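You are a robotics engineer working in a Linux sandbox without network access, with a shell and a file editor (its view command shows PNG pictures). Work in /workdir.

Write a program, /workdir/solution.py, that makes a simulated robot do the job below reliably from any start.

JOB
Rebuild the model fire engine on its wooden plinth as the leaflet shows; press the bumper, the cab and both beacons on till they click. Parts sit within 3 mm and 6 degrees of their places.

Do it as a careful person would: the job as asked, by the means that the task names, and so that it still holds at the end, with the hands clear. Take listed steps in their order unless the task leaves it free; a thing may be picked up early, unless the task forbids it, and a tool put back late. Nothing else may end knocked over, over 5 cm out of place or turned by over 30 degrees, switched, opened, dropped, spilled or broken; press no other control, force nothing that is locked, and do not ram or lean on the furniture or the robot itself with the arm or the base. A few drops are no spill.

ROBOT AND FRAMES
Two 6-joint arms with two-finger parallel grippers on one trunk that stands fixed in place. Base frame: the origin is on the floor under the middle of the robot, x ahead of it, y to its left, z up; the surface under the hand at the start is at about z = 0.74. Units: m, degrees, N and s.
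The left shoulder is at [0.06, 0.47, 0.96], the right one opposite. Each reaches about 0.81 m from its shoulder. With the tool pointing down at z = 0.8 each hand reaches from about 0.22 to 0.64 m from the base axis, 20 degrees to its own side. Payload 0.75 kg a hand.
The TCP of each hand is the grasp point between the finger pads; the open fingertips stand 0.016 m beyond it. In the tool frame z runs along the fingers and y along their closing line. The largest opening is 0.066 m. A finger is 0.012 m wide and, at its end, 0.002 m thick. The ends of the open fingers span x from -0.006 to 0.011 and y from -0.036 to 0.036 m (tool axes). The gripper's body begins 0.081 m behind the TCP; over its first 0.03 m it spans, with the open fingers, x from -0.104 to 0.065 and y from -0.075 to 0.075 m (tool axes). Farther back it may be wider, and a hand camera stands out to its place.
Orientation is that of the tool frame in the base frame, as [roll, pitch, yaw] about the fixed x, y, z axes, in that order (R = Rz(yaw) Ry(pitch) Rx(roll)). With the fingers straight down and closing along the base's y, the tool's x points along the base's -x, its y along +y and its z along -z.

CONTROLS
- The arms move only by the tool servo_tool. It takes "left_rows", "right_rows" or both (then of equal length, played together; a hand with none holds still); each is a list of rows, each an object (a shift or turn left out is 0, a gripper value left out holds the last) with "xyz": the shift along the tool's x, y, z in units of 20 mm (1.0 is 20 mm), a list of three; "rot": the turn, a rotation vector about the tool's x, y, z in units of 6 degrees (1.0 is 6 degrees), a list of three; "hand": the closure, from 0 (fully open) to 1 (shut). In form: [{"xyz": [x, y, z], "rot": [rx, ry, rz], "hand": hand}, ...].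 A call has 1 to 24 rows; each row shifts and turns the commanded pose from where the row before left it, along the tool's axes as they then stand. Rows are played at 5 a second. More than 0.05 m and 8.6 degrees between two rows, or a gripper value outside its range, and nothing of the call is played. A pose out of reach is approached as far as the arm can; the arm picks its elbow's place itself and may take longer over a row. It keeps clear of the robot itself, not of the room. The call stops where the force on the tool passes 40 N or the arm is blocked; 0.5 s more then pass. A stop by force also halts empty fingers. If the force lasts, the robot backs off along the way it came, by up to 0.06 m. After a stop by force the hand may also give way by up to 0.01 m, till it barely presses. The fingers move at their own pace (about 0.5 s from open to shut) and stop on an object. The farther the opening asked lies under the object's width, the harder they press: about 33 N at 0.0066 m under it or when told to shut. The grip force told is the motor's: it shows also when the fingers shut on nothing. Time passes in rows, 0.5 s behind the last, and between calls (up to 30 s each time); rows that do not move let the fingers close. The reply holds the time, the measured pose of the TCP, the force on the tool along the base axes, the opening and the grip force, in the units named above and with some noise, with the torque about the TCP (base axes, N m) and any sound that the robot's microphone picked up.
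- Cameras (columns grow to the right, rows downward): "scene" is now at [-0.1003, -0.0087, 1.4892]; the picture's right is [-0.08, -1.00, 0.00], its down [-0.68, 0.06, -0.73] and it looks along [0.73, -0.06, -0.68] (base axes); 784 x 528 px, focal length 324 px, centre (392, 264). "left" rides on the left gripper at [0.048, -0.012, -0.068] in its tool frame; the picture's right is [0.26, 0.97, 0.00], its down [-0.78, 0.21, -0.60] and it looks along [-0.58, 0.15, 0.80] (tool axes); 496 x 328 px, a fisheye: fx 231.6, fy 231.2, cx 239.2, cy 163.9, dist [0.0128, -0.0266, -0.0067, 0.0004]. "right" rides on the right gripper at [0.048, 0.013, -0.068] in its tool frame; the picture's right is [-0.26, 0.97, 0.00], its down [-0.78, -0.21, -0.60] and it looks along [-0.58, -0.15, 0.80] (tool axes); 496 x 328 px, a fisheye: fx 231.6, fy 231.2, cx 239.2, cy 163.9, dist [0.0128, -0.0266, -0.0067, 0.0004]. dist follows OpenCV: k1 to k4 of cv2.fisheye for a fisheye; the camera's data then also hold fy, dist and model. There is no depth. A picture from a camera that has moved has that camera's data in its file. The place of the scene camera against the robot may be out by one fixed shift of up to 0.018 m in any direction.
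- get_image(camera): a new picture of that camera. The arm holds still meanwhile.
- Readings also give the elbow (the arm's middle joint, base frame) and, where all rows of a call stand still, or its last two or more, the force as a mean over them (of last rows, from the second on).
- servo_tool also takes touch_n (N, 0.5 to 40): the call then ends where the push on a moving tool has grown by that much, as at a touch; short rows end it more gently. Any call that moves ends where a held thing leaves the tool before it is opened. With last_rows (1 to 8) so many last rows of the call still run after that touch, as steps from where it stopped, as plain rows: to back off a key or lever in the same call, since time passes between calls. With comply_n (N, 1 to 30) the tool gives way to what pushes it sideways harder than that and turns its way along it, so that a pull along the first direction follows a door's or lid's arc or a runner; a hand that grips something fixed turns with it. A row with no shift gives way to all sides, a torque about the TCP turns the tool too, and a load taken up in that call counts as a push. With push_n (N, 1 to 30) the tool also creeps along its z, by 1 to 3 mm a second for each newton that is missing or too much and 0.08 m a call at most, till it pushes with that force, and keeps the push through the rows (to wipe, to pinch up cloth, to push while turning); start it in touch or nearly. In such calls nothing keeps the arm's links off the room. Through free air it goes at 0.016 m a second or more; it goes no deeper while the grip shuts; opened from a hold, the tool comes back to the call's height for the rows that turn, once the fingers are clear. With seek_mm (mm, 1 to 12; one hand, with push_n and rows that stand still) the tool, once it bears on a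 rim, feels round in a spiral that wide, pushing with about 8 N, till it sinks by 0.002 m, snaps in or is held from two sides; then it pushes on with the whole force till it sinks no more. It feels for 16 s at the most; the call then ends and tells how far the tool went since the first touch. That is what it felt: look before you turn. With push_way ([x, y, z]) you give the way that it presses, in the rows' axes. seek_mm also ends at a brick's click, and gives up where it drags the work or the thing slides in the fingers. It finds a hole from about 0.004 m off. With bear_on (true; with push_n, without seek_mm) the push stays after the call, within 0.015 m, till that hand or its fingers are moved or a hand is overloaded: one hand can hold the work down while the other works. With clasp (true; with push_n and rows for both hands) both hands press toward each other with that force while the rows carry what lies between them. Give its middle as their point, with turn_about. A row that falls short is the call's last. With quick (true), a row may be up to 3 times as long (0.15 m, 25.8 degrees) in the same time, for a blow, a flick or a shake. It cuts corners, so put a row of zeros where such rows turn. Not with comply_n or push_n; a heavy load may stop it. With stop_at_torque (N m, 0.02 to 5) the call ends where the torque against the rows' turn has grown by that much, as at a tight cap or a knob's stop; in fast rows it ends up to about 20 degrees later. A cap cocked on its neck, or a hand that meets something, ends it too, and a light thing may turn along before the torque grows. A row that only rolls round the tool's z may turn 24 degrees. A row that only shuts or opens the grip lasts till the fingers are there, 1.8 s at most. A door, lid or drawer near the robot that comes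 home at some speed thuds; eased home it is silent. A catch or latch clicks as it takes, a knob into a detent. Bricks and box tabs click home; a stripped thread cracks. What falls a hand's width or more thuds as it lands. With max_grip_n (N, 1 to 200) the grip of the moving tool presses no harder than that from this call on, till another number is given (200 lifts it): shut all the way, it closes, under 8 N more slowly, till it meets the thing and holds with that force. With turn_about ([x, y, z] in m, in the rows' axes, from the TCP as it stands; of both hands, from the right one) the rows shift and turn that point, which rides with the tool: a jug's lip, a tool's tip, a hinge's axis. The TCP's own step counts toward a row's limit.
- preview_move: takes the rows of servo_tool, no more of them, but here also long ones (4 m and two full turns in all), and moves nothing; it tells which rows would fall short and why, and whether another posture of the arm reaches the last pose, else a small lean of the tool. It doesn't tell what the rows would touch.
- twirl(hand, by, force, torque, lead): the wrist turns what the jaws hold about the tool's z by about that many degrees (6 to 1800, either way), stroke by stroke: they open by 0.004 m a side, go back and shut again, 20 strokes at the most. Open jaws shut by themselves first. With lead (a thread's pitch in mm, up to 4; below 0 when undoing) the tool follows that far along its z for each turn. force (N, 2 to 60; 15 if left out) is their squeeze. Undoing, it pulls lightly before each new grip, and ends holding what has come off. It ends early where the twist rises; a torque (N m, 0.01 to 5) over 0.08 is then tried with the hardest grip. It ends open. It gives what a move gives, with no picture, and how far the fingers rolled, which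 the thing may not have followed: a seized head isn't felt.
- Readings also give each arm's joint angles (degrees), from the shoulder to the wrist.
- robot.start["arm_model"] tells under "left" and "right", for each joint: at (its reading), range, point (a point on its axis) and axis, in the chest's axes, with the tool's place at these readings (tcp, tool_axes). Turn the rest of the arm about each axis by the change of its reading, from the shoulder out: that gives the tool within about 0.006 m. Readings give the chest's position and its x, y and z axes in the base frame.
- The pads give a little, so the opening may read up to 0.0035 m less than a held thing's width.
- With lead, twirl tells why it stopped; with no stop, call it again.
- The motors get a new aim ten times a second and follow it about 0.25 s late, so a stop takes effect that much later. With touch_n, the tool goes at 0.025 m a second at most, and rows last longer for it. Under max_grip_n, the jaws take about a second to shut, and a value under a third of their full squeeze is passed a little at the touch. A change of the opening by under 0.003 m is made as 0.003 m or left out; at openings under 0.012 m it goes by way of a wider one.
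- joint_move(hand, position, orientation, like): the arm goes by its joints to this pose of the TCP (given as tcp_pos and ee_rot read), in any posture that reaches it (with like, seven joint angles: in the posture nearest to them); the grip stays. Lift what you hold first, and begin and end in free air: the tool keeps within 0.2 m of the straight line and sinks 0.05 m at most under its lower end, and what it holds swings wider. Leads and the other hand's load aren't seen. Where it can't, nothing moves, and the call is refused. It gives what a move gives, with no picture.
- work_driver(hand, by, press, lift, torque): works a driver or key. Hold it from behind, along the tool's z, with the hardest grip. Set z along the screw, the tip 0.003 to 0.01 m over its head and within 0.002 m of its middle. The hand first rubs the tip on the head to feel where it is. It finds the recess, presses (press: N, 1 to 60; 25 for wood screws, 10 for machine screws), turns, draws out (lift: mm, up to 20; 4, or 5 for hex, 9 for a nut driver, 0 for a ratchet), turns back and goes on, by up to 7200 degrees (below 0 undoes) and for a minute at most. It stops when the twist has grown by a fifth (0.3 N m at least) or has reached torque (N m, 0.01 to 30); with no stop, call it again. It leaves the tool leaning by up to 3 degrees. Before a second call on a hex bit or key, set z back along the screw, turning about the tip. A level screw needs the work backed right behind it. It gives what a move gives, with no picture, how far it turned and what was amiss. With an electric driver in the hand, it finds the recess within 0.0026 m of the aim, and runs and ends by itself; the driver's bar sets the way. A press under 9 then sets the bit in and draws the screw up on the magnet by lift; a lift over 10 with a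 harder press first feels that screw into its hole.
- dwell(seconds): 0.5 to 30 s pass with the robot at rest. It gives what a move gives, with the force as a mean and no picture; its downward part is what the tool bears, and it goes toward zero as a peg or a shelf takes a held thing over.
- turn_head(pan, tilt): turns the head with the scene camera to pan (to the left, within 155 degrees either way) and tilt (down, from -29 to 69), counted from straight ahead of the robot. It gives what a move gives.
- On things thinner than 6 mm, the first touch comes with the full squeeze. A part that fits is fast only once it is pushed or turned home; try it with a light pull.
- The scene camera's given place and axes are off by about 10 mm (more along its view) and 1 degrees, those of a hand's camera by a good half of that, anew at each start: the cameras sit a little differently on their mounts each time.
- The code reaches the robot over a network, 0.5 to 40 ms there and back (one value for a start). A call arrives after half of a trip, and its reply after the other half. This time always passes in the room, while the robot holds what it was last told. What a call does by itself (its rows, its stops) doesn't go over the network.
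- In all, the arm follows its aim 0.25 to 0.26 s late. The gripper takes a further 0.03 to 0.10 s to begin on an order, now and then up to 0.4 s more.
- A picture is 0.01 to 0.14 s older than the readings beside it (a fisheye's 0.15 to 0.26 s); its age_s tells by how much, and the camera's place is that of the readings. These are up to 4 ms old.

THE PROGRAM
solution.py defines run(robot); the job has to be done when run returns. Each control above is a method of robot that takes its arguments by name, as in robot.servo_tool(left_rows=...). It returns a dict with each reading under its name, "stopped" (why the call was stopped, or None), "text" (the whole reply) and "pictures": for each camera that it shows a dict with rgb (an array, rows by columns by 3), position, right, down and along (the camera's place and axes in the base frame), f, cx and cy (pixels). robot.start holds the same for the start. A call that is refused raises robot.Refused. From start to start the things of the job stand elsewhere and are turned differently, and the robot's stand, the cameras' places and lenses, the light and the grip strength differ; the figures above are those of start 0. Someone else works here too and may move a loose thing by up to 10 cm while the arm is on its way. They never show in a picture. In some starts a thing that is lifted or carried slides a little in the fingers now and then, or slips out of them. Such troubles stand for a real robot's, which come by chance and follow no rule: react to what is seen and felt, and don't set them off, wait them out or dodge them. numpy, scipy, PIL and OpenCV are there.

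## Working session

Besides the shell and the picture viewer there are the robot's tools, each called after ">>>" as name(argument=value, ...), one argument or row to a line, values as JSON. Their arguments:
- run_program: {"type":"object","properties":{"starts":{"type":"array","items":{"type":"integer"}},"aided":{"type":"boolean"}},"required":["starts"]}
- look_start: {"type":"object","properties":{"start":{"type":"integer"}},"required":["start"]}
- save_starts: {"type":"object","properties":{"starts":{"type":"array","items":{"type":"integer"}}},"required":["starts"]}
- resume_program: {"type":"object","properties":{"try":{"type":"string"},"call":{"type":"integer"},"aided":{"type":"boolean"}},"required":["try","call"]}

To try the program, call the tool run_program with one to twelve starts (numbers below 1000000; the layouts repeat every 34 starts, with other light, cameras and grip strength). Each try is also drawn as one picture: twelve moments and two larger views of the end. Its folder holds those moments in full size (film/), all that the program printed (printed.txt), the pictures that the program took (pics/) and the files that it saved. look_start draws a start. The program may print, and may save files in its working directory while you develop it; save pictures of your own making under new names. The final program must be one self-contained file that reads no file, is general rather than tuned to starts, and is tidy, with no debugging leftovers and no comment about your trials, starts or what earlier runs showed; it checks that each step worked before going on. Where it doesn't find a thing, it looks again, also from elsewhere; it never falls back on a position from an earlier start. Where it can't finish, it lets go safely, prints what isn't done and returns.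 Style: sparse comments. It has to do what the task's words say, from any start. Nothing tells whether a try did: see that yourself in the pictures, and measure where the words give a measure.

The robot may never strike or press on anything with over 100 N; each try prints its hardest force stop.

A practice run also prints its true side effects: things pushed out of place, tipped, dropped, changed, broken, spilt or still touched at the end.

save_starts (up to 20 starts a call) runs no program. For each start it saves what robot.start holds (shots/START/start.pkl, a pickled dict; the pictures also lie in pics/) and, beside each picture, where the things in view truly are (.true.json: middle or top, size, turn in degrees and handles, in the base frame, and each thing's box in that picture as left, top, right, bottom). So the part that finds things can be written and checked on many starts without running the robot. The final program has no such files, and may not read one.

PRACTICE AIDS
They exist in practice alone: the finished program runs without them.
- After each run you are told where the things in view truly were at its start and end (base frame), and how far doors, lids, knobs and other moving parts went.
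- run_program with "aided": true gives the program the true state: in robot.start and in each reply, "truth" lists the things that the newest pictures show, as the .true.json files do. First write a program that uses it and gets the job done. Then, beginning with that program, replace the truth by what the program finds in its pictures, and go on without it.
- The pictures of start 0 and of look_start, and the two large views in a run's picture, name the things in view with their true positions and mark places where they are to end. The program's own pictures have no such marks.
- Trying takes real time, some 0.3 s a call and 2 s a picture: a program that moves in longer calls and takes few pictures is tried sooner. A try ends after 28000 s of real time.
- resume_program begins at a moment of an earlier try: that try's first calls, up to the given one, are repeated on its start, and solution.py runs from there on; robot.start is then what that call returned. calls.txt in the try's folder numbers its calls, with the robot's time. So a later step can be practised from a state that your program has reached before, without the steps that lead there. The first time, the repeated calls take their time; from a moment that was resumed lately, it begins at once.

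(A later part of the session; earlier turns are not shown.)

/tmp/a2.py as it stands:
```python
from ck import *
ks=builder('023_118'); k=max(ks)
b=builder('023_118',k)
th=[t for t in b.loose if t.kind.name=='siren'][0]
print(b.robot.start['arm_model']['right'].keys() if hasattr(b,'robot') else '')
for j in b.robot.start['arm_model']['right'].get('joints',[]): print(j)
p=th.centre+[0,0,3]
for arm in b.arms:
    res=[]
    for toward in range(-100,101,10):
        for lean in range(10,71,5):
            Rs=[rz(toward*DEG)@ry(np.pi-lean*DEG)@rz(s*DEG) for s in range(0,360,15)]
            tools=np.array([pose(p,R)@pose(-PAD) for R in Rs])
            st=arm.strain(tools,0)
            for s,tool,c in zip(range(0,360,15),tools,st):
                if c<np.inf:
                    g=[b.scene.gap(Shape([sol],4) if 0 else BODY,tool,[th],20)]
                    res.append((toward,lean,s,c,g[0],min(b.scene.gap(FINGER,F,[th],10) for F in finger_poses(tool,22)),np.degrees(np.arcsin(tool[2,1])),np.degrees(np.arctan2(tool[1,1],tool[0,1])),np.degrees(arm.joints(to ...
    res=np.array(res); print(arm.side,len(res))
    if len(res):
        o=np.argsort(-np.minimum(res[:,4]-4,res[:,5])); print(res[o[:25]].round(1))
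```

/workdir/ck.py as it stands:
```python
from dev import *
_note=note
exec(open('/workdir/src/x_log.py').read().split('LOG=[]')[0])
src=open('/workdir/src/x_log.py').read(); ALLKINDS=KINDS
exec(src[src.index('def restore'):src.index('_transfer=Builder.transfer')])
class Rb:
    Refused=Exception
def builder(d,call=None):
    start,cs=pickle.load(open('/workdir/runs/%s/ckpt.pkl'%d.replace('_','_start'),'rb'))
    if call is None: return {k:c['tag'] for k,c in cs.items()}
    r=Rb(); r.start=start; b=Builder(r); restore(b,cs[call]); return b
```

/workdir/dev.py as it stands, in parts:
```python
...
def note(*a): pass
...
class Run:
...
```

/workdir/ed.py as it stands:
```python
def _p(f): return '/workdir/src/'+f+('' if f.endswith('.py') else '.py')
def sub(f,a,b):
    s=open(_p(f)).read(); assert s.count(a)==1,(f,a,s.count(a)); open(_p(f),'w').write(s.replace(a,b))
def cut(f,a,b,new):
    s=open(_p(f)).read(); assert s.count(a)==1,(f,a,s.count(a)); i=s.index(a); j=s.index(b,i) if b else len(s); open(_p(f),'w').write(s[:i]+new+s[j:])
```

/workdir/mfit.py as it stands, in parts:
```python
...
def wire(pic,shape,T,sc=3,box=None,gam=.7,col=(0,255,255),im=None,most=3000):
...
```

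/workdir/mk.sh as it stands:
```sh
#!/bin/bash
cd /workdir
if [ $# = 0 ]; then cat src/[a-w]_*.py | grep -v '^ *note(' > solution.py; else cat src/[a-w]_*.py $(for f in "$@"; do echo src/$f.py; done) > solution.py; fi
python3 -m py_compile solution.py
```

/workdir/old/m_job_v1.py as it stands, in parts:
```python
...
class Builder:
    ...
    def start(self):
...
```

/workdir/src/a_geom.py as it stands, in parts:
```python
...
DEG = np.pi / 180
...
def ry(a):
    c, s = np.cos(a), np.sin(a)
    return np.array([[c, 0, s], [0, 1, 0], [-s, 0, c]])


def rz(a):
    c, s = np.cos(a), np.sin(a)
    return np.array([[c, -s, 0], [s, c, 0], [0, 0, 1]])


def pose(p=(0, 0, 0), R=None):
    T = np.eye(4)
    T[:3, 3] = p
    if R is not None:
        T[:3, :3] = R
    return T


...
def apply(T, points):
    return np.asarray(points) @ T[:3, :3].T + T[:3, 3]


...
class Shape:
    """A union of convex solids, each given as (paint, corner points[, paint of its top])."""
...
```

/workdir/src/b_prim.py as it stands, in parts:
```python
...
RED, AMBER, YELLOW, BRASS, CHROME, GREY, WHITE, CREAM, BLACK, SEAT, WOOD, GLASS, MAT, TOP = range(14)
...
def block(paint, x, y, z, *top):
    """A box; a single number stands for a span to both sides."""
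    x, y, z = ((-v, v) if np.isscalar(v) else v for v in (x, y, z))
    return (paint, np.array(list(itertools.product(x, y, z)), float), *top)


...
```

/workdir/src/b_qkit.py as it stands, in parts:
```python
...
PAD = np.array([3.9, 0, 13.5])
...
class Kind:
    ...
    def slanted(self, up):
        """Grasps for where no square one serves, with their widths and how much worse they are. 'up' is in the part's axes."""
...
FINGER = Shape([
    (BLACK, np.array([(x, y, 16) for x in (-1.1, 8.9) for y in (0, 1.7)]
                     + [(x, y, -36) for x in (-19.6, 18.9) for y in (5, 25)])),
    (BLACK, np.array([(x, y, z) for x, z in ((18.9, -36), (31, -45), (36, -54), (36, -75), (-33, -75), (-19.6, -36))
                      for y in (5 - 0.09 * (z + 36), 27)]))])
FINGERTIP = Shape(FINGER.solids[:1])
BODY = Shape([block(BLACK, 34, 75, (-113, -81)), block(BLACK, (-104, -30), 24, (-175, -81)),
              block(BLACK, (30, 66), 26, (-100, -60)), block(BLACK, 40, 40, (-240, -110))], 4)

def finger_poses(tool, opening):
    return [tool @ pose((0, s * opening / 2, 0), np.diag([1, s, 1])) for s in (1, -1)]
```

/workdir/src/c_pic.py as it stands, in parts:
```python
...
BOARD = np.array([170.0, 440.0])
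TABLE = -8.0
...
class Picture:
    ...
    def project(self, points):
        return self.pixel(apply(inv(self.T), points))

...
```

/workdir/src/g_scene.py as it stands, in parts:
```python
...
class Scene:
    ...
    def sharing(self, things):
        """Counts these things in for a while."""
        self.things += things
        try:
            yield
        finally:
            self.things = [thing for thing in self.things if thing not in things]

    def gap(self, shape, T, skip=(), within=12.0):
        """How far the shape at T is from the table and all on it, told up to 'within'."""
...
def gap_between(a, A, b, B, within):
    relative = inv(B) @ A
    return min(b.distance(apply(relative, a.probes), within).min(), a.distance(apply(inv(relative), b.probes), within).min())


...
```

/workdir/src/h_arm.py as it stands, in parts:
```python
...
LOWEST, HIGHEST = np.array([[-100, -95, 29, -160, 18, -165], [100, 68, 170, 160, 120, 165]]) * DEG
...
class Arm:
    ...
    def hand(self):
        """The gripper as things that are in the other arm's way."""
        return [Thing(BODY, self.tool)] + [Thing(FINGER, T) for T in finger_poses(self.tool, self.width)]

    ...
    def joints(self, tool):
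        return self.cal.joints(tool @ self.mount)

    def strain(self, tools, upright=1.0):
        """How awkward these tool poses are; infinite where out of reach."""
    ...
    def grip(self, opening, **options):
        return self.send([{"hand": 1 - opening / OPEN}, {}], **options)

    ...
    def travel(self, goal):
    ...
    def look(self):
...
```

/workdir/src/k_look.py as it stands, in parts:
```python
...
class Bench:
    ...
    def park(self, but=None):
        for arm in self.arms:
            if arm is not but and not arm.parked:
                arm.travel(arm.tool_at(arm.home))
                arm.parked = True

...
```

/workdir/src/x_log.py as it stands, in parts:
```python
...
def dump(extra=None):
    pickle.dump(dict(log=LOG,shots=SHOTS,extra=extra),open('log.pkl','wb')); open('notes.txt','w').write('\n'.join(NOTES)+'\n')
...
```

View /workdir/runs/023_start118/film/11_543s.png

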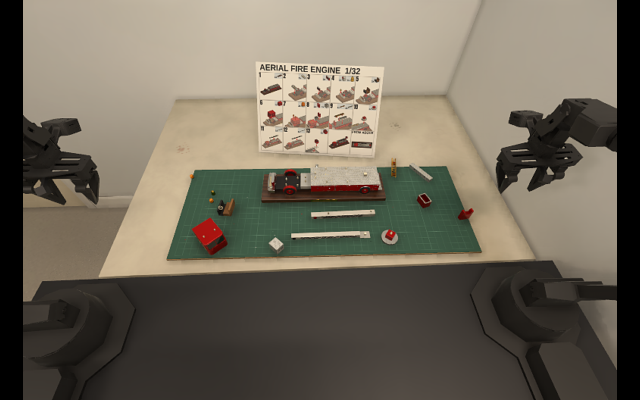

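```bash
cd /workdir && ./py /tmp/a2.py 2>&1 | cut -c1-220 | head -50
```

```text
dict_keys(['at', 'range', 'point', 'axis', 'slides', 'tcp', 'tool_axes'])
left 0
right 1282
[[  50.    25.   135.     3.8    0.4   -2.6   17.4    2.2   67.6]
 [  60.    30.   330.     2.8   -1.5   -2.6  -14.5  176.6   66. ]
 [  70.    35.   345.     2.5   -2.    -1.9   -8.5  172.4   65.8]
 [  40.    25.   120.     3.5   -1.4   -7.3   21.5    7.5   66.9]
 [  80.    40.   180.     2.8   -3.5    1.4    0.   -10.    67.6]
 [  40.    25.   135.     3.4   -3.5   -7.8   17.4   -7.8   66.7]
 [  40.    25.   240.     3.7   -1.4   -8.1  -21.5 -107.5   67.4]
 [  30.    25.   120.     3.7   -1.4   -8.6   21.5   -2.5   67.3]
 [  60.    30.   150.     2.3   -4.9   -2.7   14.5   -3.4   64.6]
 [  50.    25.   225.     3.8   -5.3    3.   -17.4  -82.2   67.5]
 [  40.    25.   225.     3.6   -5.4   -3.8  -17.4  -92.2   67. ]
 [  60.    30.   345.     2.9   -5.7   -7.2   -7.4  163.1   66.2]
 [  40.    25.   105.     3.6   -0.7   -9.9   24.1   23.5   67.2]
 [  30.    25.   105.     3.8   -0.7  -10.    24.1   13.5   67.5]
 [  80.    45.     0.     2.4   -6.     1.4    0.   170.    67.2]
 [  70.    35.   165.     2.1   -6.3   -2.     8.5   -7.6   64.7]
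 [  70.    35.     0.     2.5   -6.4   -6.1    0.   160.    66. ]
 [  50.    30.   330.     2.1   -6.4   -9.5  -14.5  166.6   64.1]
 [  60.    30.   240.     2.3   -6.5   -1.2  -25.7  -86.3   64.5]
 [  80.    40.   270.     3.1   -6.6    2.3  -40.  -100.    67.2]
 [  60.    30.   315.     2.7   -6.9   -4.6  -20.7 -169.1   65.8]
 [  50.    30.   315.     2.    -6.9   -6.2  -20.7 -179.1   63.9]
 [  40.    30.   315.     1.8   -6.9  -10.6  -20.7  170.9   63.4]
 [  10.    30.    90.     3.5   -7.3   -8.2   30.    10.    67.4]
 [  30.    25.   135.     3.6   -5.3  -11.3   17.4  -17.8   67.1]]
```

```bash
cd /workdir && cat > /tmp/a3.py <<'EOF'
from ck import *
import dev
ks=builder('023_118'); k=max(ks)
b=builder('023_118',k)
th=[t for t in b.loose if t.kind.name=='siren'][0]
print(th.T.round(2), b.built['chassis'].T.round(2), BOARD, TABLE)
print(b.robot.start['arm_model']['right']['range'], b.arms[1].cal.x[:6]/DEG)
arm=b.arms[1]
grasps,widths,costs=th.kind.slanted(th.T[2,:3])
ch=b.built['chassis']
for lim in (68,69,70):
    dev.HIGHEST[1]=lim*DEG
    hs=arm.strain(th.T@grasps); ok=np.flatnonzero(np.isfinite(hs)&((th.T@grasps)[:,2,2]<-0.5))
    res=[]
    for i in ok:
        tool=th.T@grasps[i]
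        g=gap_between(BODY,tool,ch.shape,ch.T,12)
        if g>-6: res.append((hs[i],costs[i],np.degrees(np.arccos(-tool[2,2])),np.degrees(np.arctan2(tool[1,2],tool[0,2])),np.degrees(np.arcsin(tool[2,1])),g,min(b.scene.gap(FINGER,F,[th],10) for F in finger_poses(tool,widths[i]+5)),min(gap_between(FINGER,F,ch.shape,ch.T,10) for F in finger_poses(tool,widths[i]+5)),widths[i],*apply(grasps[i],PAD)))
    res=np.array(res); print(lim,len(ok),len(res))
    if len(res): print(res[np.argsort(-np.minimum(res[:,5],res[:,6]))[:8]].round(1))
EOF
./py /tmp/a3.py
```

```text
[[ -0.98  -0.21  -0.   164.57]
 [  0.21  -0.98   0.    18.11]
 [ -0.     0.     1.     0.05]
 [  0.     0.     0.     1.  ]] [[-0.    1.   -0.   72.1 ]
 [-1.   -0.   -0.    0.18]
 [-0.    0.    1.    0.06]
 [ 0.    0.    0.    1.  ]] [170. 440.] -8.0
[[-175.0, 175.0], [-104.0, 70.0], [0.0, 0.0], [2.0, 178.0], [-175.0, 175.0], [-105.0, 126.0], [-175.0, 175.0]] [-0.38 -0.28  0.67 -0.97 -0.67 -0.81]
68 587 3
[[  3.8   4.4  28.1  56.6 -24.   -4.7   0.8   0.8  13.8  -2.6   0.2  13.9]
 [  3.9   4.6  28.1  56.6 -24.   -4.8   0.2   0.2  13.8  -2.4  -0.3  12.6]
 [  4.    2.1  27.4  44.3 -16.   -5.7  -8.6  -8.6  14.5  -0.6   0.    8.3]]
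69 635 12
[[  4.7   2.5  27.4  56.3 -16.   -3.5  -1.3  -1.3  17.2  -0.6  -0.2   8.3]
 [  4.9   4.4  25.1  48.  -24.   -0.2  -4.6  -4.6  13.8  -2.4   0.2  13.9]
 [  3.7   4.4  28.1  56.6 -24.   -4.7   0.8   0.8  13.8  -2.6   0.2  13.9]
 [  3.8   4.6  28.1  56.6 -24.   -4.8   0.2   0.2  13.8  -2.4  -0.3  12.6]
 [  4.7   4.6  25.1  48.  -24.   -0.4  -5.2  -5.2  13.6  -1.   -0.   13.5]
 [  3.8   2.1  27.4  44.3 -16.   -5.7  -8.6  -8.6  14.5  -0.6   0.    8.3]
 [  4.8   5.8  25.1  36.  -24.    0.5  -9.1  -9.1  16.7  -2.4   0.2  13.9]
 [  4.7   5.9  25.1  36.  -24.    0.2  -9.8  -9.8  16.3  -1.1  -0.2  13.6]]
70 692 19
[[  5.7   5.9  28.1  68.6 -24.   -2.5   5.   10.   16.3  -1.1   0.3  13.3]
 [  4.6   2.5  27.4  56.3 -16.   -3.5  -1.3  -1.3  17.2  -0.6  -0.2   8.3]
 [  4.7   4.4  25.1  48.  -24.   -0.2  -4.6  -4.6  13.8  -2.4   0.2  13.9]
 [  3.6   4.4  28.1  56.6 -24.   -4.7   0.8   0.8  13.8  -2.6   0.2  13.9]
 [  3.7   4.6  28.1  56.6 -24.   -4.8   0.2   0.2  13.8  -2.4  -0.3  12.6]
 [  4.9   4.6  25.1  48.  -24.   -0.8  -4.8  -4.8  13.8  -2.6  -0.3  12.6]
 [  4.6   4.6  25.1  48.  -24.   -0.4  -5.2  -5.2  13.6  -1.   -0.   13.5]
 [  5.2   4.4  25.1  48.   24.   -4.5  -5.4  -5.4  13.8  -2.4   0.2  13.9]]
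```

```bash
cd /workdir && cat src/y1.py | head -40; sed -n 60,125p src/x_log.py | cut -c1-220; cat v2.py
```

```text
RESUME=('023_start124',305)
def EXPERIMENT(b):
    data=[]; rng=np.random.default_rng(2)
    for where,(k,up) in enumerate(((3,45),(9,70),(12,70))):
        tools=(raised(b.seat(STEPS[k]),up)@STEPS[k][1].spins)[:,None]@STEPS[k][1].grasps
        cs=[hold_strains(a,tools) for a in b.arms]; i=int(np.argmin([c.min() for c in cs])); arm=b.arms[i]; goal=tools[np.unravel_index(cs[i].argmin(),cs[i].shape)]
        P=np.array([3.9,0,22.5]); b.park(but=arm); arm.travel(goal); note('posture',arm.side,arm.q/DEG)
        rad=unit((goal[:3,3]-arm.cal.stand[:3,3])[:2])
        for trial in range(10):
            for pol in 'AKL':
                g=pose([*rng.uniform(-4,4,2),0])@goal; n=len(LOG)
                arc=arm.levers(arm.q,P)[:,1]; arc=arc/arc[2]
                at=(lambda dz: raised(g,dz)) if pol=='A' else (lambda dz: pose(arc*dz)@g)
                def off():
                    m=arm.miss(g,P); return np.linalg.norm(m-arc*m[2])
                arm.settle(at(4),P,within=.8,tries=6)
                if pol=='A': ok=arm.settle(at(2),P,within=.45)
                else:
                    for j in range(10):
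                        arm.step(at(2),P)
                        if ok:=(off()<.4 and .5<arm.miss(g,P)[2]<3.2): break
                n1=len(LOG); path=[arm.miss(g,P)]; dz=2; waits=0
                for j in range(18):
                    if pol=='L' and off()>.6 and path[-1][2]>0 and waits<5: waits+=1; dz=max(dz,.5)
                    else: dz-=1.5
                    arm.step(at(dz),P)
                    path.append(arm.miss(g,P))
                    if path[-1][2]<-1.6: break
                data.append(('%d%s'%(where,pol),ok,n1-n,np.array(path),rad))
    pickle.dump(data,open('bench.pkl','wb'))
def find(self,kinds,*a,**k):
    t0=time.process_time(); was=list(self.scene.things); _find(self,kinds,*a,**k); tr=self.robot.truth; r=[t for t in self.scene.things if t not in was]
    if len(r)>10 and tr:
        ok=[x for x in r if x.kind.name!='beacon' and NAMES[next(n for n,k,*_ in STEPS if k is x.kind)] in tr]
        A=np.array([tr[NAMES[next(n for n,k,*_ in STEPS if k is x.kind)]]['centre'] for x in ok])*1000; Q=np.array([x.centre for x in ok]); keep=np.ones(len(A),bool)
        for lim in (20,5,2.5,0):
            a=A[keep]-A[keep].mean(0); b=Q[keep]-Q[keep].mean(0)
            th=np.arctan2((a[:,0]*b[:,1]-a[:,1]*b[:,0]).sum(),(a[:,:2]*b[:,:2]).sum()); self.W=pose(Q[keep].mean(0)-rz(th)@A[keep].mean(0),rz(th))
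            e=np.linalg.norm(apply(self.W,A)-Q,axis=1); keep=e<max(lim,np.median(e)*2)
    for x in r:
        if len(r)<=10 or x.merit<1.2 or x.lead<.15 or tr and x in ok and e[ok.index(x)]>2.5: note('   found',x.kind.name,x.centre.round(),'%.2f %.2f'%(x.merit,x.lead),versus(x))
    note('   find took %.0f s'%(time.process_time()-t0))
Bench.find=find
_in_hand=Builder.in_hand
def in_hand(self,arm,pic,*a):
    P=arm.load.place; _in_hand(self,arm,pic,*a); note('   in hand',pic.n,fmt(offset(arm.load.place,P)),'width %.1f'%arm.width,versus(arm.load.thing))
Builder.in_hand=in_hand
_locate=Builder.locate
def locate(self,thing,pic,*a,**k):
    P=thing.T; r=_locate(self,thing,pic,*a,**k); note('   locate',pic.n,fmt(offset(thing.T,P)),'share %.2f'%r,versus(thing)); return r
Builder.locate=locate
_inspect=Builder.inspect
def inspect(self,thing,*a):
    ok=_inspect(self,thing,*a); note('   RESULT',thing.kind.name,self.robot.n,ok,versus(thing)); return ok
Builder.inspect=inspect
_init=Builder.__init__
def init(self,robot): _init(self,robot); B.append(self)
Builder.__init__=init
CKPT={}; ALLKINDS={k.name:k for k in [CHASSIS]+[s[1] for s in STEPS]}
def checkpoint(b,tag):
    ts=b.scene.things
    CKPT[len(LOG)]=copy.deepcopy(dict(tag=tag,arms=[{k:(vars(v) if k=='cal' else v) for k,v in vars(a).items() if k not in('robot','scene','load')} for a in b.arms],
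        loads=[a.load and dict(vars(a.load),thing=ts.index(a.load.thing)) for a in b.arms],
        things=[(t.kind and t.kind.name,t.T) for t in ts],built={n:ts.index(t) for n,t in b.built.items()},clues=b.clues,
        midline=b.scene.midline,W=getattr(b,'W',None),truth=b.robot.truth))
    note('CKPT',tag)
def restore(b,c):
    for a,d in zip(b.arms,c['arms']):
        vars(a.cal).update(d.pop('cal')); vars(a).update(d)
    fixed=[b.scene.board.shape,EASEL,WALL,FOOT]
    ts=b.scene.things=[Thing(ALLKINDS[k].shape,T,ALLKINDS[k]) if k else Thing(fixed[i],T) for i,(k,T) in enumerate(c['things'])]
    b.scene.board,b.easel,b.scene.midline,b.W,b.robot.truth=ts[0],ts[1],c['midline'],c['W'],c['truth']
    b.built={n:ts[i] for n,i in c['built'].items()}; b.clues=c.get('clues',[])
    for a,l in zip(b.arms,c['loads']):
        if l: a.load=Load.__new__(Load); vars(a.load).update(l,thing=ts[l['thing']])
_transfer=Builder.transfer
def transfer(self,step,*a): checkpoint(self,step[0]); return _transfer(self,step,*a)
Builder.transfer=transfer
_press_home=Builder.press_home
def press_home(self,thing): checkpoint(self,'press '+thing.kind.name); return _press_home(self,thing)
Builder.press_home=press_home
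RESUME=None; EXPERIMENT=None
_run=run
def run(robot):
    spy=Spy(robot)
    try:
        if RESUME:
            start,cs=pickle.load(open('/workdir/runs/%s/ckpt.pkl'%RESUME[0],'rb')); spy.start=start; b=Builder(spy); restore(b,cs[RESUME[1]]); LOG.extend([('old',{},{})]*RESUME[1])
            (EXPERIMENT or Builder.build)(b)
        else: _run(spy)
    except Exception: note(traceback.format_exc()); print(traceback.format_exc()[-600:])
    finally:
        b=B[0]; import resource; note('cpu %.0f rss %.0f'%(time.process_time(),resource.getrusage(0).ru_maxrss/1024))
        print('built',len(b.built)-1,'calls',len(LOG),'pictures',spy.n,'troubles',[n.split('TROUBLE')[1] for n in NOTES if 'TROUBLE' in n])
        dump(dict(W=getattr(b,'W',None),built={n:t.T for n,t in b.built.items()},easel=b.easel.T))
        pickle.dump((spy.start,CKPT),open('ckpt.pkl','wb'))
# whole pictures with overlays: v2.py run:n[:r] ...
from dev import *
ims=[]; runs={}
for a in sys.argv[1:]:
    d,n=a.split(':')[:2]; d=d.replace('_','_start'); r=runs[d]=runs.get(d) or Run(d)
    ims.append(cv2.resize(r.show(int(n),2,only=() if a.count(':')>1 else None),(793,524),interpolation=cv2.INTER_AREA) if len(sys.argv)>3 and not os.environ.get('BIG') else r.show(int(n),2,only=() if a.count(':')>1 else None))
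ims+=[0*ims[0]]*(-len(ims)%2)
cv2.imwrite('v/a.png',np.vstack([np.hstack(ims[i:i+2]) for i in range(0,len(ims),2)])[:,:,::-1])
```

```bash
cd /workdir && grep -n "def " src/c_pic.py src/a_geom.py src/g_scene.py | cut -c1-140; sed -n '/def show/,/return/p' dev.py; cat > src/y1.py <<'EOF'
RESUME=('023_start118',378)
def EXPERIMENT(b):
    L,R=b.arms; b.park(); out=[]
    R.grip(20)
    for spin in (0,90,180,-90):
        tool=pose((-20,-150,130),rz(spin*DEG)@ry(np.pi))
        if R.strain(tool)==np.inf: continue
        R.travel(tool)
        for tilt,head in ((85,-90),(60,-100)):
            target=np.array([-20,-150,215.])
            t=pose(target,rz(head*DEG)@ry(np.pi-tilt*DEG))@pose((0,0,-270),ry(36*DEG))@pose(-L.mount[:3,3])
            note(spin,tilt,L.strain(t))
            if L.strain(t)==np.inf: continue
            with b.scene.sharing(R.hand): L.travel(t)
            p=L.look(); out.append((p.n,p.T,R.tool,R.width))
    pickle.dump(out,open('hand.pkl','wb'))
EOF
./mk.sh x_log y1
```

```text
src/c_pic.py:10:def sample(image, uv):
src/c_pic.py:20:def blur(image, sigma):
src/c_pic.py:24:def grown(mask, by):
src/c_pic.py:30:def pixel_grid(width, height):
src/c_pic.py:35:    def __init__(self, data):
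src/c_pic.py:54:    def seen_from(self, T, free=None):
src/c_pic.py:59:    def bend(self, t):
src/c_pic.py:63:    def pixel(self, local):
src/c_pic.py:72:    def ray(self, uv):
src/c_pic.py:81:    def project(self, points):
src/c_pic.py:84:    def on_level(self, uv, z=0.0, at=None):
src/c_pic.py:89:    def shows(self, uv):
src/c_pic.py:94:    def covered(self, solids, T):
src/c_pic.py:108:def grid_marks(pic):
src/c_pic.py:131:def grid_axes(normals, R):
src/c_pic.py:136:def fit_grid(pic, marks, T, prior, scales=(4, 3, 2, 1.5, 1, 0.7, 0.5, 0.5)):
src/c_pic.py:160:def find_grid(pic, marks, T):
src/c_pic.py:182:def grid_cells(pic, marks, T):
src/c_pic.py:200:def sight_grid(pic, guess, doubt):
src/c_pic.py:209:    def surprise(tried):
src/a_geom.py:24:def rx(a):
src/a_geom.py:29:def ry(a):
src/a_geom.py:34:def rz(a):
src/a_geom.py:39:def pose(p=(0, 0, 0), R=None):
src/a_geom.py:47:def inv(T):
src/a_geom.py:51:def apply(T, points):
src/a_geom.py:55:def turn(v):
src/a_geom.py:59:def rotvec(R):
src/a_geom.py:67:def nudge(T, x):
src/a_geom.py:72:def offset(A, B):
src/a_geom.py:77:def raised(T, dz):
src/a_geom.py:81:def unit(v):
src/a_geom.py:85:def wrap(a):
src/a_geom.py:89:def spread(shift, angle):
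src/a_geom.py:94:def thinned(n, most):
src/a_geom.py:101:    def __init__(self, solids, step=1.0):
src/a_geom.py:128:    def sample_edges(self, edges, step):
src/a_geom.py:144:    def paint_at(self, points):
src/a_geom.py:151:    def distance(self, points, within):
src/a_geom.py:165:    def cast(self, eye, rays, up=UP):
src/a_geom.py:182:    def hides(self, eye, points):
src/a_geom.py:187:    def aspect(self, T, eye, count):
src/a_geom.py:204:    def outline(self, eye, most):
src/g_scene.py:6:    def __init__(self, shape, T, kind=None):
src/g_scene.py:11:    def centre(self):
src/g_scene.py:15:    def doubtful(self):
src/g_scene.py:18:    def gone(self, pic):
src/g_scene.py:26:    def length(self):
src/g_scene.py:32:    def __init__(self):
src/g_scene.py:37:    def sharing(self, things):
src/g_scene.py:45:    def gap(self, shape, T, skip=(), within=12.0):
src/g_scene.py:54:    def hand_gap(self, tool, opening, skip=(), within=12.0):
src/g_scene.py:58:    def blocks(self, eye, target):
src/g_scene.py:64:    def screens(self, thing, eye):
src/g_scene.py:73:    def hidden(self, thing, pic):
src/g_scene.py:82:    def fit(self, thing, pictures, prior, **options):
src/g_scene.py:86:    def refit(self, thing, pictures, prior, reaches=(3, 2), stride=2.5):
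src/g_scene.py:103:    def unexplained(self, pic, skip=()):
src/g_scene.py:113:    def likeness(self, thing, pic):
src/g_scene.py:118:    def favours(self, pic, thing, A, B=None):
src/g_scene.py:125:        def over(shape, T, depths, paints):
src/g_scene.py:138:    def unseen(self, pictures, weights):
src/g_scene.py:147:    def weigh(self, kind, peaks, views):
src/g_scene.py:162:    def explain(self, kinds, cells, views):
src/g_scene.py:176:    def missing(self, kinds):
src/g_scene.py:179:    def detect(self, kinds, pictures, least=0.8):
src/g_scene.py:209:def champion(fits, area):
src/g_scene.py:218:def resting(shape, T):
src/g_scene.py:236:def rest_prior(thing, shift, angle):
src/g_scene.py:244:def gap_between(a, A, b, B, within):
src/g_scene.py:249:def find_board(pic):
src/g_scene.py:265:def fit_board(pic, T):
src/g_scene.py:273:def find_easel(pic):
    def show(s,n,sc=2,only=None):
        from mfit import wire
        pic=s.pic(n,False); x=s.shots.get(n); im=cv2.resize((255*np.clip(pic.rgb/255*1.15,0,1)**.7).astype(np.uint8),None,fx=sc,fy=sc,interpolation=cv2.INTER_CUBIC)
        if not x or only==(): return im
```

>>> resume_program(
  try="023_start118",
  call=378,
  aided=true,
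)

```text
start 118: the program ran to its end; ended at 577 s after 20 calls; force stops 0; side effects: none; picture: runs/033_start118/film.png
truly, at the start (base frame, m): fire engine chassis middle [0.501, -0.061, 0.784], turned -91.0 degrees; headlight panel middle [0.594, 0.178, 0.757], turned 66.0 degrees; brass bell middle [0.494, 0.293, 0.756], turned -30.0 degrees; siren middle [0.592, -0.043, 0.758], turned 172.0 degrees; cab interior middle [0.427, 0.24, 0.765], turned -98.0 degrees; engine cover middle [0.288, 0.082, 0.761], turned -45.0 degrees; tool locker middle [0.557, -0.398, 0.755], turned -146.0 degrees; yellow ladder middle [0.584, -0.31, 0.752], turned -13.0 degrees; boom cradle middle [0.369, -0.483, 0.767], turned -171.0 degrees; boom turret middle [0.307, -0.241, 0.764], turned -37.0 degrees; main boom middle [0.392, -0.115, 0.758], turned 91.0 degrees; basket boom middle [0.321, -0.073, 0.754], turned -90.0 degrees; rescue basket middle [0.43, -0.374, 0.76], turned 110.0 degrees; front bumper middle [0.633, 0.274, 0.753], turned 114.0 degrees; fire engine cab middle [0.318, 0.264, 0.778], turned 40.0 degrees; amber beacon middle [0.569, 0.376, 0.755], turned -107.0 degrees
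truly, at the end (base frame, m): fire engine chassis middle [0.501, -0.061, 0.784], turned -91.0 degrees; headlight panel middle [0.504, 0.096, 0.8], turned -91.0 degrees; brass bell middle [0.494, 0.293, 0.756], turned -30.0 degrees; siren middle [0.592, -0.043, 0.758], turned 172.0 degrees; cab interior middle [0.427, 0.24, 0.765], turned -98.0 degrees; engine cover middle [0.289, 0.082, 0.761], turned -45.0 degrees; tool locker middle [0.557, -0.398, 0.755], turned -146.0 degrees; yellow ladder middle [0.584, -0.31, 0.752], turned -13.0 degrees; boom cradle middle [0.369, -0.483, 0.767], turned -171.0 degrees; boom turret middle [0.307, -0.241, 0.764], turned -37.0 degrees; main boom middle [0.392, -0.115, 0.758], turned 91.0 degrees; basket boom middle [0.321, -0.073, 0.754], turned -90.0 degrees; rescue basket middle [0.43, -0.374, 0.76], turned 110.0 degrees; front bumper middle [0.504, 0.103, 0.788], turned -91.0 degrees; fire engine cab middle [0.318, 0.264, 0.778], turned 40.0 degrees; amber beacon middle [0.462, 0.293, 0.755], turned 126.0 degrees
built 2 calls 398 pictures 4 troubles []
```

```bash
cd /workdir && cat runs/033_start118/notes.txt | cut -c1-150; ls runs/033_start118/pics | tail -8; sed -n '/def wire/,/^def /p' mfit.py | head -20; sed -n '/^class Run/,/def show/p' dev.py | cut -c1-200
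```

```text
[382] 0 85 2.7137974341231907
[385] 0 60 inf
[386] 90 85 2.7138295077278594
[389] 90 60 inf
[390] 180 85 2.7138318710671365
[393] 180 60 inf
[395] -90 85 2.713829997859525
[398] -90 60 inf
[398] cpu 3 rss 129
425_left.json
425_left.png
429_left.json
429_left.png
433_left.json
433_left.png
439_left.json
439_left.png
def wire(pic,shape,T,sc=3,box=None,gam=.7,col=(0,255,255),im=None,most=3000):
    if im is None:
        im=(255*np.clip(pic.rgb/255*1.15,0,1)**gam).astype(np.uint8)
        im=cv2.resize(im,None,fx=sc,fy=sc,interpolation=cv2.INTER_CUBIC)
    e,_=shape.outline(inv(T)[:3]@np.r_[pic.T[:3,3],1],most)
    uv=pic.project(apply(T,e[:,:3])); uv=uv[pic.shows(uv)]
    for u in np.rint((uv+.5)*sc-.5).astype(int):
        if 0<=u[0]<im.shape[1] and 0<=u[1]<im.shape[0]: im[u[1],u[0]]=col
    return im
def dpoints(build,P,free,e):
class Run:
    def __init__(s,d):
        s.d=d if os.path.isdir(d) else '/workdir/runs/'+d; D=pickle.load(open(s.d+'/log.pkl','rb')); s.log,s.extra=D['log'],D['extra']; s.shots={x['n']:x for x in D['shots']}
        s.data={p['n']:(c,p) for _,_,r in s.log for c,p in (r.get('pictures') or {}).items()}
        s.files=sorted((f for f in glob.glob(s.d+'/pics/*.png') if '/000_' not in f),key=lambda f:int(os.path.basename(f).split('_')[0]))
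    def pic(s,n,mask=True):
        c,p=s.data[n]; pic=Picture(dict(p,rgb=cv2.imread(s.files[n-1])[:,:,::-1].copy())); pic.n=n
        if n in s.shots:
            x=s.shots[n]; pic.T=x['T']; pic.opening=x['opening']; pic.side=c
            pic.mount=[y for y in s.shots.values() if y['side']==c][-1]['mount']
            if mask:
                a=Arm.__new__(Arm); a.mount=pic.mount; a.finger_margin=3; a.mask_fingers(pic)
        return pic
    def show(s,n,sc=2,only=None):
```

```bash
cd /workdir && cat > /tmp/a4.py <<'EOF'
from dev import *
from mfit import wire
r=Run('033_start118'); out=pickle.load(open(r.d+'/hand.pkl','rb')); ims=[]
for n,T,tool,w in out:
    pic=r.pic(n,False); im=wire(pic,Shape(BODY.solids,0.5),tool,3,gam=.45)
    for F in finger_poses(tool,w): im=wire(pic,FINGER,F,3,im=im,col=(255,0,0))
    c=(pic.project(apply(tool,np.array([0,0,-95.])))*3).astype(int)
    ims.append(im[max(c[1]-330,0):c[1]+330,c[0]-390:c[0]+390][:660])
h=min(len(i) for i in ims); ims=[i[:h] for i in ims]
cv2.imwrite('v/a.png',np.vstack([np.hstack(ims[i:i+2]) for i in range(0,len(ims),2)])[:,:,::-1])
EOF
./py /tmp/a4.py
```

```text
(no output)
```

View /workdir/v/a.png

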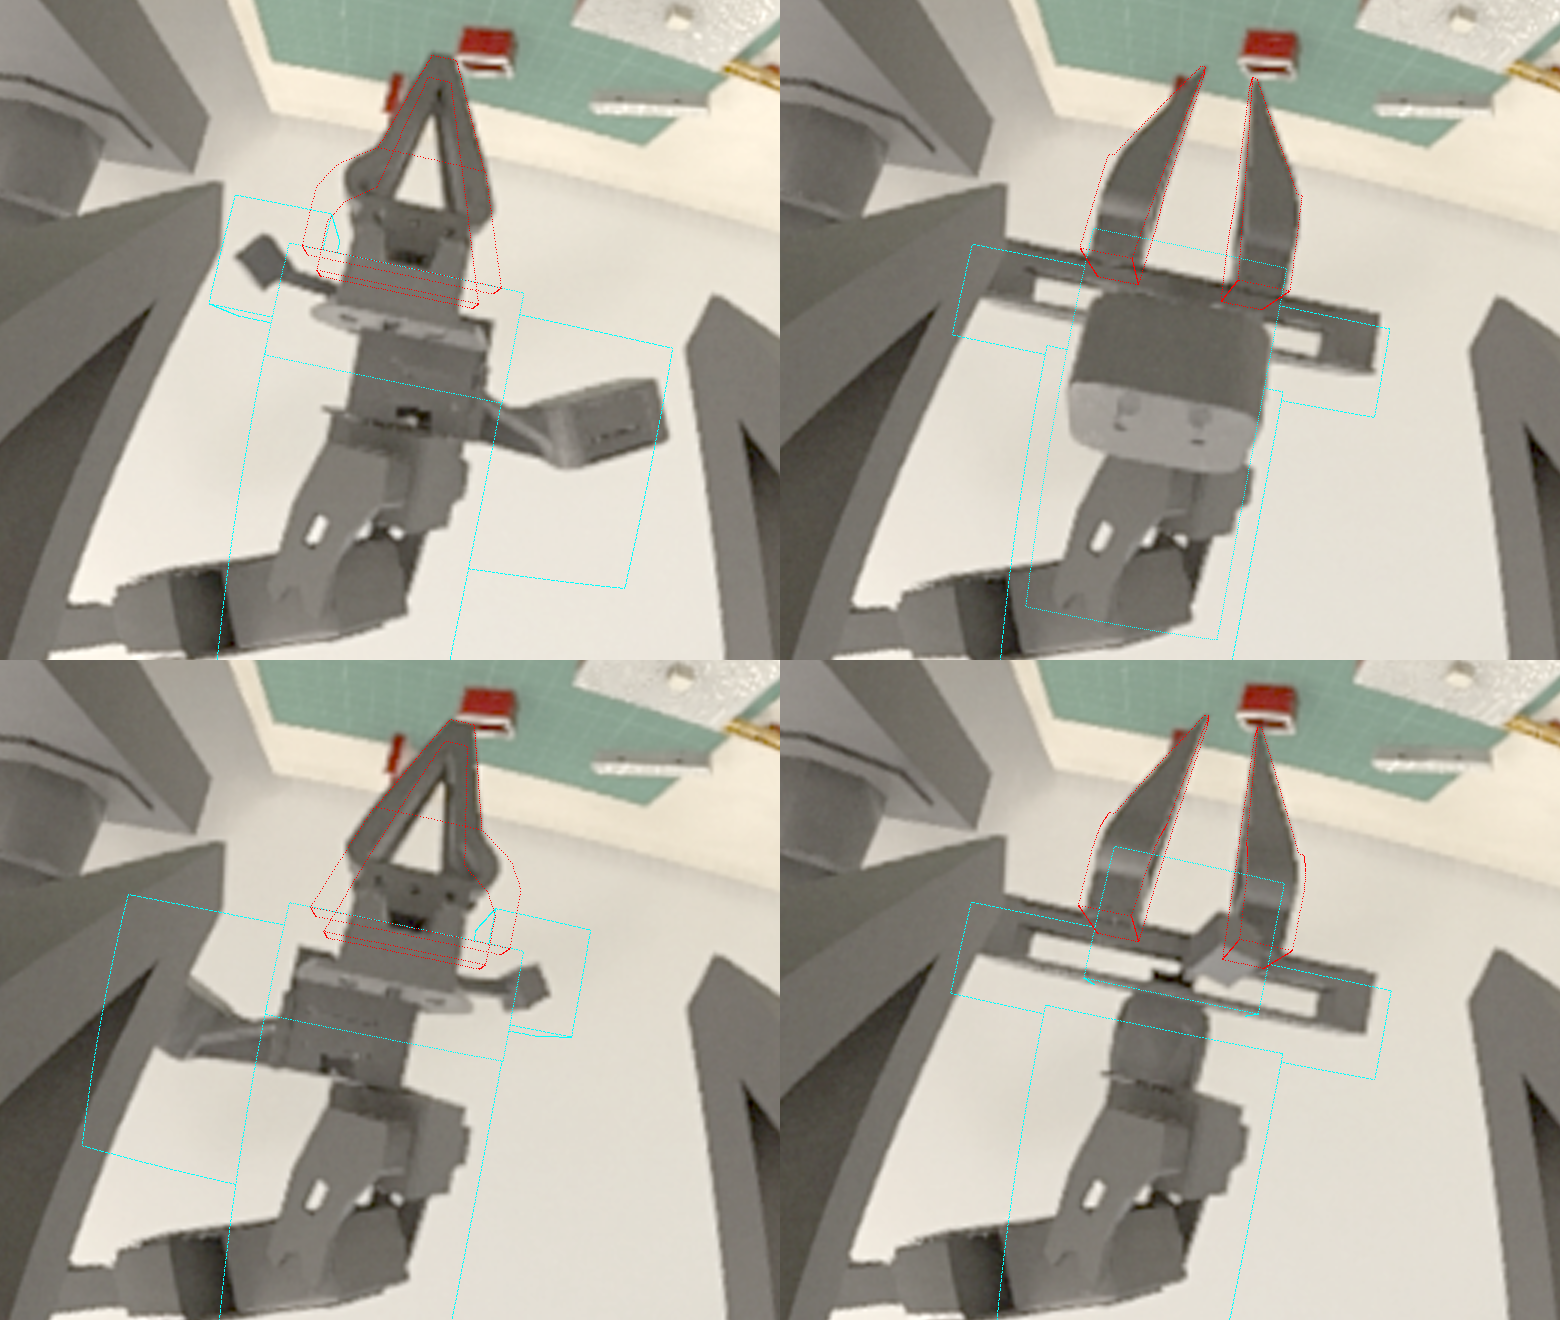

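```bash
cd /workdir && cat > /tmp/e2.py <<'EOF'
from ed import *
sub('b_qkit','''BODY = Shape([block(BLACK, 34, 75, (-113, -81)), block(BLACK, (-104, -30), 24, (-175, -81)),
              block(BLACK, (30, 66), 26, (-100, -60)), block(BLACK, 40, 40, (-240, -110))], 4)''',
'''BODY = Shape([(BLACK, np.vstack([block(BLACK, 19, 75, (-90, -80))[1], block(BLACK, (-26, 29), 75, (-104, -96))[1]])),
              block(BLACK, (-104, -20), 24, (-175, -84)), block(BLACK, (20, 66), 26, (-100, -64)),
              block(BLACK, 40, 40, (-240, -100))], 4)''')
EOF
./py /tmp/e2.py; ./py /tmp/a3.py | tail -32; ./py /tmp/a4.py
```

```text
 [  0.     0.     0.     1.  ]] [[-0.    1.   -0.   72.1 ]
 [-1.   -0.   -0.    0.18]
 [-0.    0.    1.    0.06]
 [ 0.    0.    0.    1.  ]] [170. 440.] -8.0
[[-175.0, 175.0], [-104.0, 70.0], [0.0, 0.0], [2.0, 178.0], [-175.0, 175.0], [-105.0, 126.0], [-175.0, 175.0]] [-0.38 -0.28  0.67 -0.97 -0.67 -0.81]
68 587 16
[[  3.8   4.4  28.1  56.6 -24.    0.7   0.8   0.8  13.8  -2.6   0.2  13.9]
 [  3.7   4.6  28.1  56.6 -24.    0.2  -0.5  -0.5  13.6  -1.    0.2  13.4]
 [  3.9   4.6  28.1  56.6 -24.   -0.6   0.2   0.2  13.8  -2.4  -0.3  12.6]
 [  4.    2.5  27.4  56.3  16.   -1.7  -1.3  -1.3  17.2  -0.6  -0.2   8.3]
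 [  3.4   2.5  33.6  64.5 -16.   -5.7  -1.3  -1.3  17.2  -0.6  -0.2   8.3]
 [  3.2   4.   28.1  44.6 -24.   -6.   -5.9  -5.9  11.2  -2.5   0.2  13.9]
 [  4.    2.1  27.4  44.3 -16.   -5.7  -8.6  -8.6  14.5  -0.6   0.    8.3]
 [  4.4   1.8  27.4  21.6 -16.   -5.1  -8.8  -8.8  11.2  -2.5   0.2  13.9]]
69 635 27
[[  3.7   4.4  28.1  56.6 -24.    0.7   0.8   0.8  13.8  -2.6   0.2  13.9]
 [  3.6   4.6  28.1  56.6 -24.    0.2  -0.5  -0.5  13.6  -1.    0.2  13.4]
 [  3.8   4.6  28.1  56.6 -24.   -0.6   0.2   0.2  13.8  -2.4  -0.3  12.6]
 [  4.7   2.5  27.4  56.3 -16.    1.2  -1.3  -1.3  17.2  -0.6  -0.2   8.3]
 [  3.9   2.5  27.4  56.3  16.   -1.7  -1.3  -1.3  17.2  -0.6  -0.2   8.3]
 [  4.9   4.4  25.1  48.  -24.   -0.2  -4.6  -4.6  13.8  -2.4   0.2  13.9]
 [  4.7   4.6  25.1  48.  -24.   -0.4  -5.2  -5.2  13.6  -1.   -0.   13.5]
 [  5.6   4.6  23.8  42.5  -8.   -5.6  -1.6  -1.6  19.9  -1.4   0.5  13.4]]
70 692 38
[[  3.6   4.4  28.1  56.6 -24.    0.7   0.8   0.8  13.8  -2.6   0.2  13.9]
 [  5.7   5.9  28.1  68.6 -24.    0.2   5.   10.   16.3  -1.1   0.3  13.3]
 [  3.5   4.6  28.1  56.6 -24.    0.2  -0.5  -0.5  13.6  -1.    0.2  13.4]
 [  3.7   4.6  28.1  56.6 -24.   -0.6   0.2   0.2  13.8  -2.4  -0.3  12.6]
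 [  4.6   2.5  27.4  56.3 -16.    1.2  -1.3  -1.3  17.2  -0.6  -0.2   8.3]
 [  3.8   2.5  27.4  56.3  16.   -1.7  -1.3  -1.3  17.2  -0.6  -0.2   8.3]
 [  5.4   2.4  23.8  30.5  -8.   -3.5   2.7   2.7  16.1  -2.7   0.4  15.4]
 [  4.7   4.4  25.1  48.  -24.   -0.2  -4.6  -4.6  13.8  -2.4   0.2  13.9]]
```

```bash
cd /workdir && cat > /tmp/a2.py <<'EOF'
from ck import *
import dev
ks=builder('023_118'); k=max(ks)
b=builder('023_118',k)
th=[t for t in b.loose if t.kind.name=='siren'][0]; ch=b.built['chassis']
p=th.centre+[0,0,4]; arm=b.arms[1]; parts=[Shape([s],4) for s in BODY.solids]
dev.HIGHEST[1]=69*DEG
res=[]
for toward in range(10,101,5):
    for lean in np.arange(16,61,1.):
        Rs=[rz(toward*DEG)@ry(np.pi-lean*DEG)@rz(s*DEG) for s in range(0,360,10)]
        tools=np.array([pose(p,R)@pose(-PAD) for R in Rs])
        st=arm.strain(tools,0)
        if not np.isfinite(st).any(): continue
        for s,tool,c in zip(range(0,360,10),tools,st):
            if c<np.inf:
                g=[gap_between(x,tool,ch.shape,ch.T,20) for x in parts[:3]]
                res.append((toward,lean,s,c,*g,min(b.scene.gap(FINGER,F,[th],20) for F in finger_poses(tool,20)),np.degrees(np.arcsin(tool[2,1])),np.degrees(np.arctan2(tool[1,1],tool[0,1])),np.degrees(arm.joints(tool)[1])))
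        if np.isfinite(st).sum()>20: break
res=np.array(res); print(len(res))
m=res[:,4:8].min(1)
for h in range(-180,180,15):
    i=np.flatnonzero((res[:,9]>=h)&(res[:,9]<h+15))
    if len(i): print(res[i[m[i].argmax()]].round(1))
EOF
./py /tmp/a2.py
```

```text
802
[  75.    35.   340.     3.4    3.2   20.    18.2    5.6  -11.3 -178.4   68.1]
[  70.    31.   320.     3.8   -1.2   20.    20.    -0.8  -19.3 -164.3   68.4]
[  65.    29.   300.     3.6   -5.4   20.    20.    -4.5  -24.8 -148.4   67.9]
[  65.    28.   280.     4.    -4.7   20.    20.    -4.4  -27.5 -126.3   68.5]
[  60.    27.   260.     3.6   -4.2   10.4   20.    -3.6  -26.6 -108.8   67.6]
[ 75.   33.  260.    3.5   5.    8.2  20.    3.  -32.4 -93.1  67.9]
[ 70.   30.  250.    3.7   9.4   4.2  20.    4.4 -28.  -87.2  67.8]
[ 55.   25.  220.    4.5  20.   -3.6  20.    5.  -15.8 -72.3  68.2]
[ 75.   35.  220.    3.5  20.  -12.9  20.    1.1 -21.6 -49.5  66.4]
[ 50.   24.  170.    4.5  15.1  -6.4  20.   -7.    4.1 -30.8  68.4]
[ 50.   24.  160.    4.3  14.4  -6.   20.   -6.1   8.  -21.6  68.5]
[ 70.   30.  160.    3.6   6.8  13.8  20.    4.    9.8  -2.5  68.1]
[ 65.   28.  150.    3.7   5.1  19.6  20.    3.   13.6   2.   68. ]
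[ 70.   30.  140.    3.8  -2.5  20.   17.8  -0.6  18.7  16.   68.6]
[ 65.   29.  110.    3.5  -6.1  20.    4.7  -5.7  27.1  42.4  67.9]
[ 65.   29.  100.    3.7  -6.4  20.    1.6  -6.2  28.5  53.6  68.2]
[60.  28.  80.   3.5 -3.6 20.   0.1 -4.2 27.5 71.3 67.8]
[65.  29.  80.   3.9 -0.4 20.  -0.4 -1.  28.5 76.4 68.6]
[50.  26.  50.   3.9 12.  20.  -7.2  2.  19.6 93.  68.2]
[ 30.   26.   10.    4.   20.   20.   -9.7  -7.4   4.4 111.   68.3]
[ 55.   27.   20.    3.9  20.   20.   -8.6  -4.8   8.9 127.   68.4]
[ 55.   27.   10.    3.9  20.   20.   -9.   -7.    4.5 136.1  68.4]
[ 80.   41.   10.    3.1  13.4  20.   -2.3  -0.9   6.5 162.4  68.5]
[ 80.   40.  350.    3.2   3.1  20.   13.9   7.1  -6.4 177.7  68.6]
```

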